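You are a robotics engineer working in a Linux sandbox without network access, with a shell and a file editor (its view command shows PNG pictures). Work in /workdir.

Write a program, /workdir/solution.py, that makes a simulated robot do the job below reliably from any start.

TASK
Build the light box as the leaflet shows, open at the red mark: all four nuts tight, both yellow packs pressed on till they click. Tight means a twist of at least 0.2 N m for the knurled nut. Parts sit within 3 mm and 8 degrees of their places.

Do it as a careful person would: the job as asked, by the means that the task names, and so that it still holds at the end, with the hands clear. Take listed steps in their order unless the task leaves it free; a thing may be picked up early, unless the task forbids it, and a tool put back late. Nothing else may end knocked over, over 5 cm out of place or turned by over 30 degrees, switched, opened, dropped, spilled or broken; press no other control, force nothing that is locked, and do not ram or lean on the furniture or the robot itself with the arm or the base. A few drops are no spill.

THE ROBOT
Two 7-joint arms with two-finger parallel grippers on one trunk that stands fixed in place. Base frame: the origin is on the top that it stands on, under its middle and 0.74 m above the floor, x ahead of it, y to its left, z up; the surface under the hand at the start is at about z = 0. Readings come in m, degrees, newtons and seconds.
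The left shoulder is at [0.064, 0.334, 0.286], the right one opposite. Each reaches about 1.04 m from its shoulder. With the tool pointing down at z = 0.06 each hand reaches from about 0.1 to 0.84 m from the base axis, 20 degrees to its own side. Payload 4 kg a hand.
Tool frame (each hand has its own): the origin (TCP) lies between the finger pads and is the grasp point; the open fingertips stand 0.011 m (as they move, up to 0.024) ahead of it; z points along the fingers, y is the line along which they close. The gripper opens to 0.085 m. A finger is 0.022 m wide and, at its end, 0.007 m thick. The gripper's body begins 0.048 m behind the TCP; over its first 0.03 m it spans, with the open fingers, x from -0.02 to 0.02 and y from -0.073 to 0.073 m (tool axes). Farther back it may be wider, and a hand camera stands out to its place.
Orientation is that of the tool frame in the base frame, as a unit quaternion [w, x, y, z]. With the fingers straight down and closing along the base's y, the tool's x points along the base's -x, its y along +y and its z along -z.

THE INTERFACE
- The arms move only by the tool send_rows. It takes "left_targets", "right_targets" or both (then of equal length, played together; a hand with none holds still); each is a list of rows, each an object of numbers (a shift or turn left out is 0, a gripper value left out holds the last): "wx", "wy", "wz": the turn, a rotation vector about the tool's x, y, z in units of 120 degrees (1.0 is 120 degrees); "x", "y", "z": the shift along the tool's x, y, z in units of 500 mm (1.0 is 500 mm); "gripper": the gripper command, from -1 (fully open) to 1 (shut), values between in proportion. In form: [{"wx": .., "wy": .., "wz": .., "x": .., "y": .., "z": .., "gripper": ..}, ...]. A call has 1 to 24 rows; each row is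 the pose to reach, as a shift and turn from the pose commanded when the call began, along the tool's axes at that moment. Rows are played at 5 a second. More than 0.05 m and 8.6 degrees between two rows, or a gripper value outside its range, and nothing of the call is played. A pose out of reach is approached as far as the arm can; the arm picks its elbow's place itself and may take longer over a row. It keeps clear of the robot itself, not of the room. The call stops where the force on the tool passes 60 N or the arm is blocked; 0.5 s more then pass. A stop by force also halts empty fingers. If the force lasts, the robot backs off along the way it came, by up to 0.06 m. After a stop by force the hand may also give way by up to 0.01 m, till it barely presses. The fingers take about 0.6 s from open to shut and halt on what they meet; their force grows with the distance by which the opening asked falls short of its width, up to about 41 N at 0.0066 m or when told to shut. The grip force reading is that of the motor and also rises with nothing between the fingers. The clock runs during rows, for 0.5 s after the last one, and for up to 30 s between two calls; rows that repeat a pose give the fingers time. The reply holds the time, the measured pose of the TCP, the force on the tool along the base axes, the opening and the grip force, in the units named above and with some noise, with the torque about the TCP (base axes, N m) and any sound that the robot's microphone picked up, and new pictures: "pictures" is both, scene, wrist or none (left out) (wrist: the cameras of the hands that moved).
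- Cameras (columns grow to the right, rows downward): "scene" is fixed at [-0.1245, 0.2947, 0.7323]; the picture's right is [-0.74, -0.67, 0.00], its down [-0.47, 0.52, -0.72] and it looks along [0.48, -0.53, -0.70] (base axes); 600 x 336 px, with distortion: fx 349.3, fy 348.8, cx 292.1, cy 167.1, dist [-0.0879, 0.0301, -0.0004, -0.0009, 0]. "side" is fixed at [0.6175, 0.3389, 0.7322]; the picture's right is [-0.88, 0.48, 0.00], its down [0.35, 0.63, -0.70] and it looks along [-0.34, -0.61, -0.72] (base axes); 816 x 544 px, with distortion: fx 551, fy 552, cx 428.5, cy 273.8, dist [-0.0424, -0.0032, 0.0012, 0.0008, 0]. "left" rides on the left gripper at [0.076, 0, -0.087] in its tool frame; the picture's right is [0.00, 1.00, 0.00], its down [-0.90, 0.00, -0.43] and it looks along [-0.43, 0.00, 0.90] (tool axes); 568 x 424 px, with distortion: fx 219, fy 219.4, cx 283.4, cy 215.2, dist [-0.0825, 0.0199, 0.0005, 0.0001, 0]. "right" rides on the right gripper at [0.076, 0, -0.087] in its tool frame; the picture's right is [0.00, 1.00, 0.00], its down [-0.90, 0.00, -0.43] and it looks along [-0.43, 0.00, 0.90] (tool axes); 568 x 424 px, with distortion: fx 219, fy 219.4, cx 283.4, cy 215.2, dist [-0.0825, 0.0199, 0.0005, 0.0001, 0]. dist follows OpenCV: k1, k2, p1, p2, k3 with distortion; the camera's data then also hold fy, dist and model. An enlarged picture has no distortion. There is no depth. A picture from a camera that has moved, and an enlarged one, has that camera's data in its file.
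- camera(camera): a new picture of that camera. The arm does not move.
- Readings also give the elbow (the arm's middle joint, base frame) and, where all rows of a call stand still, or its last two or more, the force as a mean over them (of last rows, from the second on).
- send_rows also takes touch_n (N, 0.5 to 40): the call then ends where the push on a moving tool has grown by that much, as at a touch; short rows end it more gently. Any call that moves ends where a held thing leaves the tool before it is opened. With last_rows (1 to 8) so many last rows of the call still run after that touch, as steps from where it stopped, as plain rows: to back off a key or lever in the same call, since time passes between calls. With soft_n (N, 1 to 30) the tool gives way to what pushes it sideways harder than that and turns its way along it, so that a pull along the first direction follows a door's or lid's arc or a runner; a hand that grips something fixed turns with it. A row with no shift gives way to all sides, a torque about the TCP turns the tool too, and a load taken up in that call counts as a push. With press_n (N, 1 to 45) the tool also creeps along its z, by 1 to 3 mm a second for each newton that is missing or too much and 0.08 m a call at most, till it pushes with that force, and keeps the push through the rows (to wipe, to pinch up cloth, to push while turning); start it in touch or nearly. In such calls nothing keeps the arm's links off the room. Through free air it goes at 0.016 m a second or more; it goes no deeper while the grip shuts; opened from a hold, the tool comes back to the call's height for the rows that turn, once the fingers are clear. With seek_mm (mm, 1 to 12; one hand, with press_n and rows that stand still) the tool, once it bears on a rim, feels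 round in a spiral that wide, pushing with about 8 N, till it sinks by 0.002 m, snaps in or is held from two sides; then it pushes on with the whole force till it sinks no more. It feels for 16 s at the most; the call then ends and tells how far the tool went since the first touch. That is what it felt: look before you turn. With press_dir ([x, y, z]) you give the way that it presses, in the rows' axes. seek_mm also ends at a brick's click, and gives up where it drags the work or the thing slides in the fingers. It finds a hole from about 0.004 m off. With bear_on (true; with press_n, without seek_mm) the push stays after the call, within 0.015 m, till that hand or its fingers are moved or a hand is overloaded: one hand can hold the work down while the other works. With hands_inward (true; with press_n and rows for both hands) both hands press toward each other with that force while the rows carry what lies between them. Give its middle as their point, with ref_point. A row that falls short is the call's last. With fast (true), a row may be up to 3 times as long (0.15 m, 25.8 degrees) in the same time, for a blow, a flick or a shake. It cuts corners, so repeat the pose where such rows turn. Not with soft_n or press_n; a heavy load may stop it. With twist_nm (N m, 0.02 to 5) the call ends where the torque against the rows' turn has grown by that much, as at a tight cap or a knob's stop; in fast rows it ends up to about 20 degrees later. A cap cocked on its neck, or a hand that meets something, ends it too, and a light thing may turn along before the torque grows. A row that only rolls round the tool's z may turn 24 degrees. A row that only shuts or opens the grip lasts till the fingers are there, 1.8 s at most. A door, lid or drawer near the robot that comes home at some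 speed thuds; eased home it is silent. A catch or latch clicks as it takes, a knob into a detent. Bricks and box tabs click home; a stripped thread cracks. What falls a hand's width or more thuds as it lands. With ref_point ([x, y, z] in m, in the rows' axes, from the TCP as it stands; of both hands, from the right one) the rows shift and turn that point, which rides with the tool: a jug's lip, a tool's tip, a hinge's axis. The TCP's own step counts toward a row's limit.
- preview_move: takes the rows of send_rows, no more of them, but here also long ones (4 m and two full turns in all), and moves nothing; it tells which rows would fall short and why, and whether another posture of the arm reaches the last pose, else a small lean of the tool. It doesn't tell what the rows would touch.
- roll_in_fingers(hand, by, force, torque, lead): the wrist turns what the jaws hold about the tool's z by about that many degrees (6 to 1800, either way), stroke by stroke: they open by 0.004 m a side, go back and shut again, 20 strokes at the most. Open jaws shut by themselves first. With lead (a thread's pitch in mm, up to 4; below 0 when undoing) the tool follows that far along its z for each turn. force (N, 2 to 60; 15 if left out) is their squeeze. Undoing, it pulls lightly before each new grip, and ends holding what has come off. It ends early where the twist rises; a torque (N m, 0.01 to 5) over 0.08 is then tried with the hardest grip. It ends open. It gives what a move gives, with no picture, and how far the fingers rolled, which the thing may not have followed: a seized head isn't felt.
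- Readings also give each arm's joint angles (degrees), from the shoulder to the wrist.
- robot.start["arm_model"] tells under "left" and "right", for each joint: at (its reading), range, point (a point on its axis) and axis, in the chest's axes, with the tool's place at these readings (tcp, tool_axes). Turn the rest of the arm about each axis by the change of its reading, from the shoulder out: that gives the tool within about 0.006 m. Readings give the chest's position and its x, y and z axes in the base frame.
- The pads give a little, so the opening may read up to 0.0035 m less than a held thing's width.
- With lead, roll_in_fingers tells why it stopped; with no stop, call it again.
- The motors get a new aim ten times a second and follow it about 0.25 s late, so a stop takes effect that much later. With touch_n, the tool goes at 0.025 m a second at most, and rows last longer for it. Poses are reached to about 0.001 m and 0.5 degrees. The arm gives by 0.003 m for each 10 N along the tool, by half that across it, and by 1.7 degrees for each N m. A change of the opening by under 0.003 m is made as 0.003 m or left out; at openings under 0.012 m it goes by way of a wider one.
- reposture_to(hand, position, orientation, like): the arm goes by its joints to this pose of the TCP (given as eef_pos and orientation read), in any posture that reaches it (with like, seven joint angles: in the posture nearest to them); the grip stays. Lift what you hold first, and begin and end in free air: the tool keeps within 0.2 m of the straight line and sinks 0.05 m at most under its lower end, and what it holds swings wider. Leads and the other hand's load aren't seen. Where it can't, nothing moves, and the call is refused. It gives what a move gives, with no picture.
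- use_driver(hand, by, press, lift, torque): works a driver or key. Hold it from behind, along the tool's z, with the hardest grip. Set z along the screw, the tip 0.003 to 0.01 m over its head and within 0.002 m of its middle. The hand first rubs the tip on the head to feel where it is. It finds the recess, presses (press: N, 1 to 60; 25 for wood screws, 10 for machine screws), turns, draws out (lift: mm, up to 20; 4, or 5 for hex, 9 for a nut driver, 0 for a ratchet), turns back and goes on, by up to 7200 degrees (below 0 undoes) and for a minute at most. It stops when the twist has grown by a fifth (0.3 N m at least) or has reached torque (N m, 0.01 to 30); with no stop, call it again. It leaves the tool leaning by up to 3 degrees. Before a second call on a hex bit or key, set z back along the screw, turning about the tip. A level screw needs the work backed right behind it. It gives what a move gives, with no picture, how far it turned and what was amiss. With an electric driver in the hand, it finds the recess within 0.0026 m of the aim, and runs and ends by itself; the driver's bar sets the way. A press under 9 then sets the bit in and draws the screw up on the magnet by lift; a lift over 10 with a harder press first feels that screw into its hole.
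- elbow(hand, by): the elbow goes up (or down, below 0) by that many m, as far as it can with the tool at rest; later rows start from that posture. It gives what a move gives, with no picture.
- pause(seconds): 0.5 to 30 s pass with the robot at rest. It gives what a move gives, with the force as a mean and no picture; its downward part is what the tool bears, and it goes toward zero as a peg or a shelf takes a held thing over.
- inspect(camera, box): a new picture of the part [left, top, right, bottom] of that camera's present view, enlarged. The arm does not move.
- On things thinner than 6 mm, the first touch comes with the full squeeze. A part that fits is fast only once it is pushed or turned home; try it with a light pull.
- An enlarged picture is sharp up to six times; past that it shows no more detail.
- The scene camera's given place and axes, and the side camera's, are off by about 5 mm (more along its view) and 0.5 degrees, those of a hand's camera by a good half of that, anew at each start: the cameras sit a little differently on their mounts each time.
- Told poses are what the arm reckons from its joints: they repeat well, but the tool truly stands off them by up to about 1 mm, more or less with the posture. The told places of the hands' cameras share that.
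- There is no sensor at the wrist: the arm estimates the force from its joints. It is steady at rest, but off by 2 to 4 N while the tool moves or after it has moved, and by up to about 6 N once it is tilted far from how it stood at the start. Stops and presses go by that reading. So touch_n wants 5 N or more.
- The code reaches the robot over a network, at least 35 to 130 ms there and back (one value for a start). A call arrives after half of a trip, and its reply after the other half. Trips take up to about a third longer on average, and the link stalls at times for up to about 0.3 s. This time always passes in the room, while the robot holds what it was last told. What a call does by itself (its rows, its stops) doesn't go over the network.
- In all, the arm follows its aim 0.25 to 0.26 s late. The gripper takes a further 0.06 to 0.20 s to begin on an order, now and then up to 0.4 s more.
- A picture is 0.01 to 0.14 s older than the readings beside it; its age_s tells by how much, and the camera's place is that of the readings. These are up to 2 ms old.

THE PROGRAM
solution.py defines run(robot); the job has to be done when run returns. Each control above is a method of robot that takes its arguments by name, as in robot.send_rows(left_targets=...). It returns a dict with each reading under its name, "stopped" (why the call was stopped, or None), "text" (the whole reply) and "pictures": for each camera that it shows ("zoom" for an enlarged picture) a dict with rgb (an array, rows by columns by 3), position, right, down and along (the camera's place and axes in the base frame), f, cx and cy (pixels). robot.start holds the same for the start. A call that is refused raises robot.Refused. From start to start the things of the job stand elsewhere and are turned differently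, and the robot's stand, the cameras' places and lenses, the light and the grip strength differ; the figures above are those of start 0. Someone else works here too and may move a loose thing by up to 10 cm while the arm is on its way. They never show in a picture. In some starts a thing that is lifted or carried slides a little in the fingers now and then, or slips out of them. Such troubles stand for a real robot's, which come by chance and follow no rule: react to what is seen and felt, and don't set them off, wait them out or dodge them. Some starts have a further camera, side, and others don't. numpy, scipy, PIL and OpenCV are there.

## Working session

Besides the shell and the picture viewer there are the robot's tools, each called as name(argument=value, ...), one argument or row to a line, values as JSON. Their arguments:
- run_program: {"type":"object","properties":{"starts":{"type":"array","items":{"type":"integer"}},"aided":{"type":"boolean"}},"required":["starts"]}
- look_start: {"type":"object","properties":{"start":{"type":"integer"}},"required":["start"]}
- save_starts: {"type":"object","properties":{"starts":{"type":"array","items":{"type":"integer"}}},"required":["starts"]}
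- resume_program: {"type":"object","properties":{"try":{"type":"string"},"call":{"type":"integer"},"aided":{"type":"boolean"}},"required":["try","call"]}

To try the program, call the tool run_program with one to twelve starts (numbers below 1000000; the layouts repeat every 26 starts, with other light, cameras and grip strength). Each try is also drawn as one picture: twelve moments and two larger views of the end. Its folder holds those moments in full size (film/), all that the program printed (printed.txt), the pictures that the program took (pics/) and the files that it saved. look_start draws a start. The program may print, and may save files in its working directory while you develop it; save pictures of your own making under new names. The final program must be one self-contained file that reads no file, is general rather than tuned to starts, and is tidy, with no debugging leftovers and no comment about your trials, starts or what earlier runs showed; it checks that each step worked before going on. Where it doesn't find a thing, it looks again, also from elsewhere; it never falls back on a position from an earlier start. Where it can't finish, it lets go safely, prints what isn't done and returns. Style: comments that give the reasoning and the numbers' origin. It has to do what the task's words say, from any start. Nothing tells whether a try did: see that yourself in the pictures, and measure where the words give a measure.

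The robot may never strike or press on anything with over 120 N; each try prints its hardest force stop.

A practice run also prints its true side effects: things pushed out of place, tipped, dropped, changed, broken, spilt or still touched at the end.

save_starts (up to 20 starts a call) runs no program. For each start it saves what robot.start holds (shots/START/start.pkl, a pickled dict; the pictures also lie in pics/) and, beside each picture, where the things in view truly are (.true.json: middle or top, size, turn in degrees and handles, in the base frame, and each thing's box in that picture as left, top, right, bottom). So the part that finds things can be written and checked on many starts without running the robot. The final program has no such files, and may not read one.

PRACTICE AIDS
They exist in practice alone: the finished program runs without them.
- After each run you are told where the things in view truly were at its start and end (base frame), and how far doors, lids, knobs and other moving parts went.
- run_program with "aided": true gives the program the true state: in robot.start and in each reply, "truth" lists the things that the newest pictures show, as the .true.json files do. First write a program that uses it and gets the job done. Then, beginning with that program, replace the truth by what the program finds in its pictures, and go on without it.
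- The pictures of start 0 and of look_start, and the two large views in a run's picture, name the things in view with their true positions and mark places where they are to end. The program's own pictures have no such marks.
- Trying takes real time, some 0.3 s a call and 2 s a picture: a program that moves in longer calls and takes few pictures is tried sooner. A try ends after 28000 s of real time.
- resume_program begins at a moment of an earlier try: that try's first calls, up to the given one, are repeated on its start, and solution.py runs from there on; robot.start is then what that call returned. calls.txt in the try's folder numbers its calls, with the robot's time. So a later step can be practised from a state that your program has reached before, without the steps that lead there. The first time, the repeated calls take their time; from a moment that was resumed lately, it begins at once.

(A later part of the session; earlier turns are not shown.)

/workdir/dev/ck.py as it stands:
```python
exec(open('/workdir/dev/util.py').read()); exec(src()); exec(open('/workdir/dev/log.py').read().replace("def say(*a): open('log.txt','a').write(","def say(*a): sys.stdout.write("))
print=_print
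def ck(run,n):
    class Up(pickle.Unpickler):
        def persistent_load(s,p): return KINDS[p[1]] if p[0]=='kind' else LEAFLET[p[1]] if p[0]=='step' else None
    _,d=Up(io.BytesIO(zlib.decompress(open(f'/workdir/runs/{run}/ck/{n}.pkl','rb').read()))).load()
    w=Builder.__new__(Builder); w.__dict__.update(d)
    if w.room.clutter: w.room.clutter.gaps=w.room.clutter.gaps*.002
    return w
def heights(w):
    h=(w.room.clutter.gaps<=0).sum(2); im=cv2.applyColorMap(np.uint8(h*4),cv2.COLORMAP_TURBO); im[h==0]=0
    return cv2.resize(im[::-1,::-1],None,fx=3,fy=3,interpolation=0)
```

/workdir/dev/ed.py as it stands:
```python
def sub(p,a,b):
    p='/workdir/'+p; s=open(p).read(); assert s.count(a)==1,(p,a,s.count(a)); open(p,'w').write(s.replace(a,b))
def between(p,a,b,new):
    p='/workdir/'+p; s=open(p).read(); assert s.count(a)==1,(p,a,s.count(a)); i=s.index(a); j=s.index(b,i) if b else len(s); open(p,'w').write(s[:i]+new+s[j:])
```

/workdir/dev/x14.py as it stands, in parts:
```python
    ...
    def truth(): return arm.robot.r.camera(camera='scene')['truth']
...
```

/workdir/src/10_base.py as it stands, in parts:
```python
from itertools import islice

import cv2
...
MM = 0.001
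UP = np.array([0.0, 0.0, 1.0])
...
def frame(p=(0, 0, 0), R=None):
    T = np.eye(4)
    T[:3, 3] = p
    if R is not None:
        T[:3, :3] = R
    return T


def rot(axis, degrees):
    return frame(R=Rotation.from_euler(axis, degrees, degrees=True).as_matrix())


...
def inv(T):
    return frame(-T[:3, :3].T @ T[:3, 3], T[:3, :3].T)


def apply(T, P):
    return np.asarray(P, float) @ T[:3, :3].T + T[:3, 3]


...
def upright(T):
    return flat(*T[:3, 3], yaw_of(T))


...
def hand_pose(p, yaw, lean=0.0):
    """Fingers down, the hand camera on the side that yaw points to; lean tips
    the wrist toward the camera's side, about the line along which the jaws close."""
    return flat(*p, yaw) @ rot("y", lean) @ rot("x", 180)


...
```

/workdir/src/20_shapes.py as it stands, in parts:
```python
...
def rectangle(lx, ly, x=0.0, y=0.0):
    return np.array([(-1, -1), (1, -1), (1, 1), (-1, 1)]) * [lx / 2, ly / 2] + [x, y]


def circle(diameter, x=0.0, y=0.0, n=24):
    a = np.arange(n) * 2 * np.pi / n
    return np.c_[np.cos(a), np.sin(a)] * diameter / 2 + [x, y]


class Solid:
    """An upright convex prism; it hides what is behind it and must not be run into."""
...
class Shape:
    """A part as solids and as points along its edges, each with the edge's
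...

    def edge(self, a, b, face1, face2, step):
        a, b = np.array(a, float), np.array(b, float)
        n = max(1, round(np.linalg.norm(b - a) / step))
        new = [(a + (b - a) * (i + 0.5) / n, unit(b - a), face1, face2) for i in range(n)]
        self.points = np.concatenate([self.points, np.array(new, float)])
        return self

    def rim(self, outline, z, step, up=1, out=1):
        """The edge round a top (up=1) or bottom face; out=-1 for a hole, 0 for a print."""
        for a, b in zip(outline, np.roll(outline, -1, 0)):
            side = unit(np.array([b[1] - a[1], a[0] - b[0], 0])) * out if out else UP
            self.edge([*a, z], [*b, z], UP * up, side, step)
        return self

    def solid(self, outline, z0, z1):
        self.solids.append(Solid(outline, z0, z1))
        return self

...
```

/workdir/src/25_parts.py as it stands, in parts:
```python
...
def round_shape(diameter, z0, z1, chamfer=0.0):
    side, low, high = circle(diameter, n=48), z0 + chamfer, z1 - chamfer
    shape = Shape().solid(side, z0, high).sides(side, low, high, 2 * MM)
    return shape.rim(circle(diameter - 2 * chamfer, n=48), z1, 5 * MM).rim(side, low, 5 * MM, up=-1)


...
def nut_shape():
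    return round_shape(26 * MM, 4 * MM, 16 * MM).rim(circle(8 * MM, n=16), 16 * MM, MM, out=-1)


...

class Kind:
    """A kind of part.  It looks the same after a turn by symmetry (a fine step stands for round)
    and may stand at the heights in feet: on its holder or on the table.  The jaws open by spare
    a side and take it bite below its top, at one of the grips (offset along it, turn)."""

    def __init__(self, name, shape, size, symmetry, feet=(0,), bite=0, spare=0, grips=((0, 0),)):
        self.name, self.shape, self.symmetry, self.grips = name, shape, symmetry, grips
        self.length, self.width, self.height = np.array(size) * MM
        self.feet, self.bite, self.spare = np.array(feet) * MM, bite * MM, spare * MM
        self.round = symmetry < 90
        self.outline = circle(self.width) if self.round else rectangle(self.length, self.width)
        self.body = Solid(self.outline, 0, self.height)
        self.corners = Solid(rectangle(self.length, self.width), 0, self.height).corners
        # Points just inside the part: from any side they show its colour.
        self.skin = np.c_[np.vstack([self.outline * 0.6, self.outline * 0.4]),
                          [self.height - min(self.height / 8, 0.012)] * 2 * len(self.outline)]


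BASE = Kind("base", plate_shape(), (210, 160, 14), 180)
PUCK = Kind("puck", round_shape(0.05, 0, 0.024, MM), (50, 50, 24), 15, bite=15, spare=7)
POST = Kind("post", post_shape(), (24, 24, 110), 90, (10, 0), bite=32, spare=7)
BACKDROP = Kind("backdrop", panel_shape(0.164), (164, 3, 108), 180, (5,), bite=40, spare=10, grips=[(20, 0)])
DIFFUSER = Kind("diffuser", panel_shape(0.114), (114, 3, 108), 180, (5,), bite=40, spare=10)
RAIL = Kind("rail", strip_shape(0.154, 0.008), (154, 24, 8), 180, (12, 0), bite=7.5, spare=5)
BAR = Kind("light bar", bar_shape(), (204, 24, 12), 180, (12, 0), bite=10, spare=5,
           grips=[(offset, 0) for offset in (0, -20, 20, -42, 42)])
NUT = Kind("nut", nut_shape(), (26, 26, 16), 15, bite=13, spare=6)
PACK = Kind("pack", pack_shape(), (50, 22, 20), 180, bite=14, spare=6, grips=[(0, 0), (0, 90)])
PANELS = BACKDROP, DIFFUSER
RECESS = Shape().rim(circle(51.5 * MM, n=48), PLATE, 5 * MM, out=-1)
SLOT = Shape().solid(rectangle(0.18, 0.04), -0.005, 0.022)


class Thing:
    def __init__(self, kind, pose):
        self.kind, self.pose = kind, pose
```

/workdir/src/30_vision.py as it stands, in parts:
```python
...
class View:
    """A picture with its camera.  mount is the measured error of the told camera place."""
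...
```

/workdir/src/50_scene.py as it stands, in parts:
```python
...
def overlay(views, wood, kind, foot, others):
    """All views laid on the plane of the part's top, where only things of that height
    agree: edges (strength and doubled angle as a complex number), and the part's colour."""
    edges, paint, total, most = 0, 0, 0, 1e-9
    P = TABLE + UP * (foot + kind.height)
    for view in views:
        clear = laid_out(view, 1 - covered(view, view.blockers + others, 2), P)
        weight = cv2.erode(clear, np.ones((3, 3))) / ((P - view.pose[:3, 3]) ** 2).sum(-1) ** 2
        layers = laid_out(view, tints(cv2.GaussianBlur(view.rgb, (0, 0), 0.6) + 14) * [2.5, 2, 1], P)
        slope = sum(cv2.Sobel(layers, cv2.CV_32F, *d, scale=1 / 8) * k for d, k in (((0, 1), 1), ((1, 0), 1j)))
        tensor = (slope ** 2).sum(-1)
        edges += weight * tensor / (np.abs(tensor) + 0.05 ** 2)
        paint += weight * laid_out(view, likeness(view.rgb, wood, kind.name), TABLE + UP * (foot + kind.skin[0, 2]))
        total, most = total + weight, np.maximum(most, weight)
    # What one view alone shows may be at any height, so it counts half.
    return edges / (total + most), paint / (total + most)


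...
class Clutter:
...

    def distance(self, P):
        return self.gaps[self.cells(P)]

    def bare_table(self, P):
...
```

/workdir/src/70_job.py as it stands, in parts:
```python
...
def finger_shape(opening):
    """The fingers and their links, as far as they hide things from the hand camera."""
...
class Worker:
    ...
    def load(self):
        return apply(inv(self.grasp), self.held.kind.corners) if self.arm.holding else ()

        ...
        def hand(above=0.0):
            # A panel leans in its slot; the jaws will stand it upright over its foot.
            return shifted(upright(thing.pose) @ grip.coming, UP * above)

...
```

View /workdir/view/s1.png

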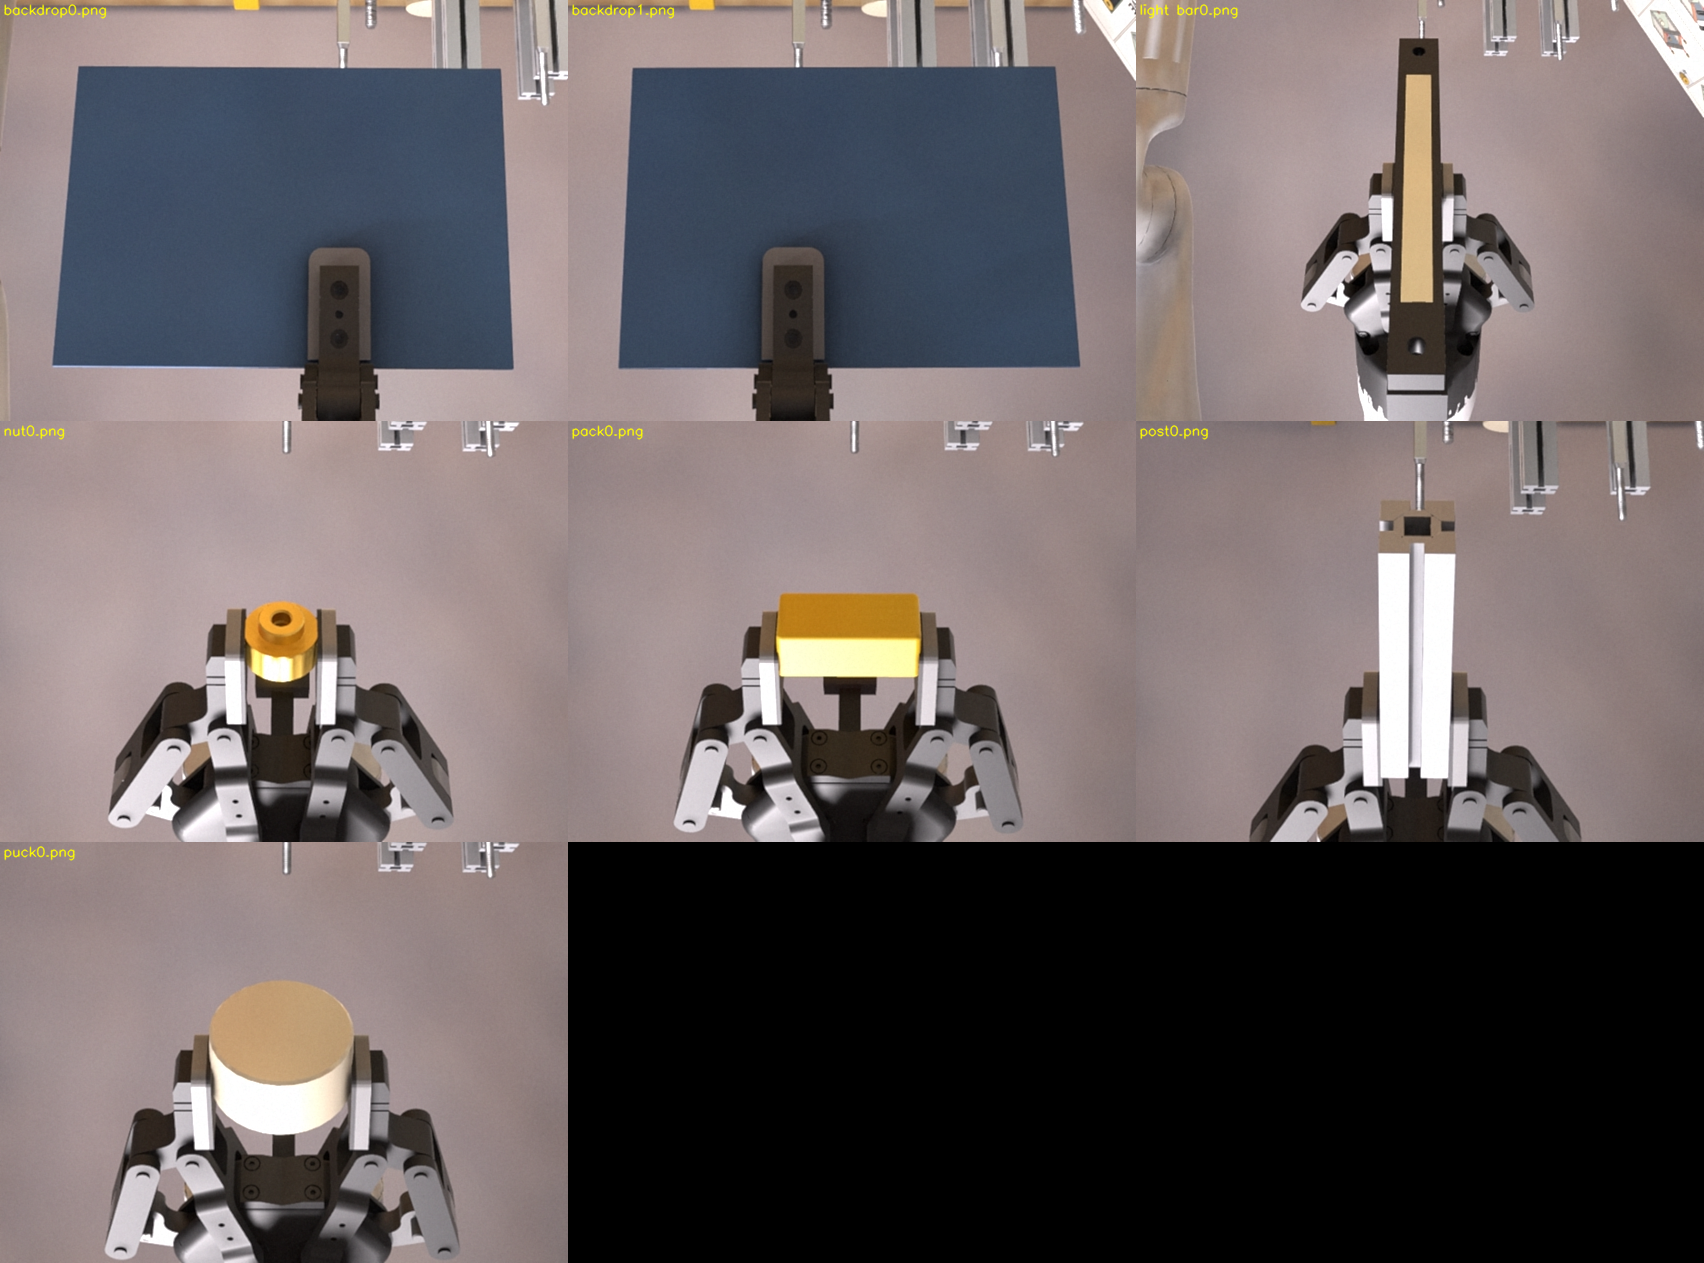

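```bash
cd /workdir
python - <<'P'
exec(open('dev/ed.py').read())
sub('src/10_base.py',"from itertools import islice\n","from copy import copy\nfrom itertools import islice\n")
sub('src/20_shapes.py','''    def distance(self, P):
        return (P @ self.normals.T - self.offsets).max(-1)
''','''    def moved(self, T):
        new = copy(self)
        new.normals, new.corners = self.normals @ T[:3, :3].T, apply(T, self.corners)
        new.offsets = self.offsets + new.normals @ T[:3, 3]
        return new

    def distance(self, P):
        return (P @ self.normals.T - self.offsets).max(-1)
''')
sub('src/20_shapes.py','''    def edge(self, a, b, face1''','''    def moved(self, T):
        new = Shape()
        new.solids, new.points = [solid.moved(T) for solid in self.solids], self.points @ T[:3, :3].T
        new.points[:, 0] += T[:3, 3]
        return new

    def edge(self, a, b, face1''')
sub('src/25_parts.py','''    return round_shape(26 * MM, 4 * MM, 16 * MM).rim(circle(8 * MM, n=16), 16 * MM, MM, out=-1)
''','''    """The knurled ring with the hole through it and the hub below it."""
    hole, hub = circle(8 * MM, n=16), circle(16 * MM, n=48)
    shape = round_shape(26 * MM, 4 * MM, 16 * MM).rim(hole, 16 * MM, MM, out=-1)
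    return shape.solid(hub, 0, 4 * MM).rim(hub, 0, MM, up=-1).rim(hole, 0, MM, up=-1, out=-1)
''')
between('src/25_parts.py','class Kind:','BASE = Kind','''class Kind:
    """A kind of part in one stance.  It looks the same after a turn by symmetry (a fine step stands for
    round) and is laid out at the heights in feet: on its holder or on the table.  The jaws open by spare
    a side and take it bite below its top, at one of the grips (offset along it, turn)."""

    def __init__(self, name, shape, size, symmetry, feet=(0,), bite=0, spare=0, grips=((0, 0),)):
        self.name, self.colour, self.shape, self.symmetry, self.grips = name, name, shape, symmetry, grips
        self.length, self.width, self.height = self.size = np.array(size) * MM
        self.feet, self.bite, self.spare = np.array(feet) * MM, bite * MM, spare * MM
        self.round = symmetry < 90
        self.outline = circle(self.width) if self.round else rectangle(self.length, self.width)
        self.body = Solid(self.outline, 0, self.height)
        self.corners = Solid(rectangle(self.length, self.width), 0, self.height).corners
        # Points just inside the part: from any side they show its colour.
        self.skin = np.c_[np.vstack([self.outline * 0.6, self.outline * 0.4]),
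                          [self.height - min(self.height / 8, 0.012)] * 2 * len(self.outline)]
        self.stances, self.before, self.tip = [self], self, frame()

    def tipped(self, turn=0, symmetry=180, colour=None):
        """Adds the stance in which the part has fallen over toward x from this one, after a turn
        about the upright.  Tipping it back about the jaws' axis, by tip, gives the stance before."""
        R = rot("y", 90) @ rot("z", turn)
        length, _, height = size = np.abs(R[:3, :3] @ self.size) / MM
        T = frame(UP * height * MM / 2) @ R @ frame(-UP * self.height / 2)
        # At 45 degrees the fingers' corners reach 13.5 mm from the grip, and must clear the table both times.
        offset, bite = max(16 - length / 2, length / 2 - 30), min(height - 2.5, height / 2 + 11, 40)
        kind = Kind(self.name, self.shape.moved(T), size, symmetry, (0,), bite, self.spare / MM, [(offset, 0), (offset, 180)])
        kind.stances, kind.before, kind.tip, kind.colour = self.stances, self, inv(T), colour or self.name
        self.stances.append(kind)
        return kind


''')
sub('src/25_parts.py','''PANELS = BACKDROP, DIFFUSER
''','''PANELS = BACKDROP, DIFFUSER
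# How the parts lie after a fall.  Only the nut and the bar, with its cream strip, show which way up they are.
for part in PUCK, POST, PACK:
    part.tipped()
for part in PACK, BACKDROP, DIFFUSER:
    part.tipped(90)
NUT.tipped(symmetry=360).tipped(symmetry=15)
BAR.tipped(symmetry=360).tipped(colour="puck")
''')
s=open('src/50_scene.py').read().replace("wood, kind.name","wood, kind.colour"); open('src/50_scene.py','w').write(s)
P
cat > dev/t_hunt.py <<'P'
exec(open('/workdir/dev/ck.py').read())
import re
def getviews(run,n,w):
    L,op=pickle.load(open(f'/workdir/runs/{run}/views{n}.pkl','rb')); out=[]
    for d in L:
        v=View.__new__(View); v.__dict__.update(d); v.rgb=np.float32(d['rgb']); v._slopes={}; v.blockers=[(finger_shape(op),d['hand'])]; v.mount=w.mount; out.append(v)
    return out
NAMES={'post':POST,'nut':NUT,'puck':PUCK,'rail':RAIL,'light bar':BAR,'backdrop':BACKDROP,'diffuser':DIFFUSER,'pack':PACK}
def cases():
    for d in sorted(glob.glob('/workdir/runs/026_*')):
        run=d.split('/')[-1]
        ns=sorted(int(re.findall(r'truth(\d+)',f)[0]) for f in glob.glob(d+'/truth*.pkl'))
        for g,n in enumerate(ns): yield run,g,n,pickle.load(open(f'{d}/truth{n}.pkl','rb'))
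P
python - <<'P'
exec(open('/workdir/dev/t_hunt.py').read())
for run,g,n,tr in cases():
    print(run,g,n,len(tr),[(t['name'].split()[-1],t['tilt'],t['centre'].round(3).tolist() if hasattr(t['centre'],'round') else t['centre']) for t in tr if t['tilt']>5] if g==2 else '')
P
```

```text
026_start11 0 131 16 
026_start11 1 172 16 
026_start11 2 200 16 [('post', 94, [0.412, -0.478, 0.018]), ('post', 90, [0.35, -0.427, 0.012]), ('panel', 7, [0.499, 0.033, 0.069]), ('rail', 11, [0.241, 0.048, 0.013])]
026_start14 0 101 16 
026_start14 1 143 16 
026_start14 2 171 16 [('post', 90, [0.291, -0.209, 0.012]), ('post', 90, [0.461, -0.399, 0.022]), ('panel', 7, [0.45, 0.026, 0.069]), ('rail', 11, [0.199, -0.004, 0.019]), ('nut', 90, [0.195, -0.114, 0.013])]
026_start15 0 144 16 
026_start15 1 188 16 
026_start15 2 218 16 [('post', 90, [0.318, 0.155, 0.012]), ('post', 90, [0.181, 0.065, 0.012]), ('panel', 91, [0.34, 0.229, 0.026]), ('puck', 180, [0.413, -0.111, 0.026]), ('rail', 167, [0.406, -0.176, 0.009]), ('nut', 90, [0.176, -0.393, 0.013])]
026_start17 0 139 0 
026_start17 1 180 0 
026_start17 2 208 0 []
026_start18 0 153 0 
026_start18 1 195 0 
026_start18 2 225 0 []
026_start19 0 120 0 
026_start19 1 160 0 
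026_start19 2 190 0 []
026_start20 0 137 16 
026_start20 1 178 16 
026_start20 2 207 16 [('post', 38, [0.46, -0.388, 0.063]), ('post', 90, [0.313, -0.439, 0.012])]
026_start21 0 128 16 
026_start21 1 171 16 
026_start21 2 200 16 [('post', 80, [0.379, -0.052, 0.026]), ('panel', 24, [0.432, 0.063, 0.072]), ('puck', 90, [0.123, -0.284, 0.025]), ('rail', 11, [0.268, 0.036, 0.02]), ('nut', 90, [0.4, -0.067, 0.013])]
026_start7 0 114 16 
026_start7 1 153 16 
026_start7 2 181 16 [('post', 90, [0.527, -0.338, 0.012]), ('post', 83, [0.464, -0.349, 0.029]), ('panel', 90, [0.54, 0.165, 0.002]), ('rail', 166, [0.256, 0.075, 0.019]), ('nut', 180, [0.113, -0.19, 0.008])]
026_start8 0 139 16 
026_start8 1 180 16 
026_start8 2 209 16 [('post', 90, [0.421, -0.267, 0.022]), ('post', 100, [0.499, -0.32, 0.021]), ('puck', 90, [0.213, -0.399, 0.025]), ('rail', 14, [0.27, 0.224, 0.019]), ('nut', 180, [0.379, 0.012, 0.022])]
```

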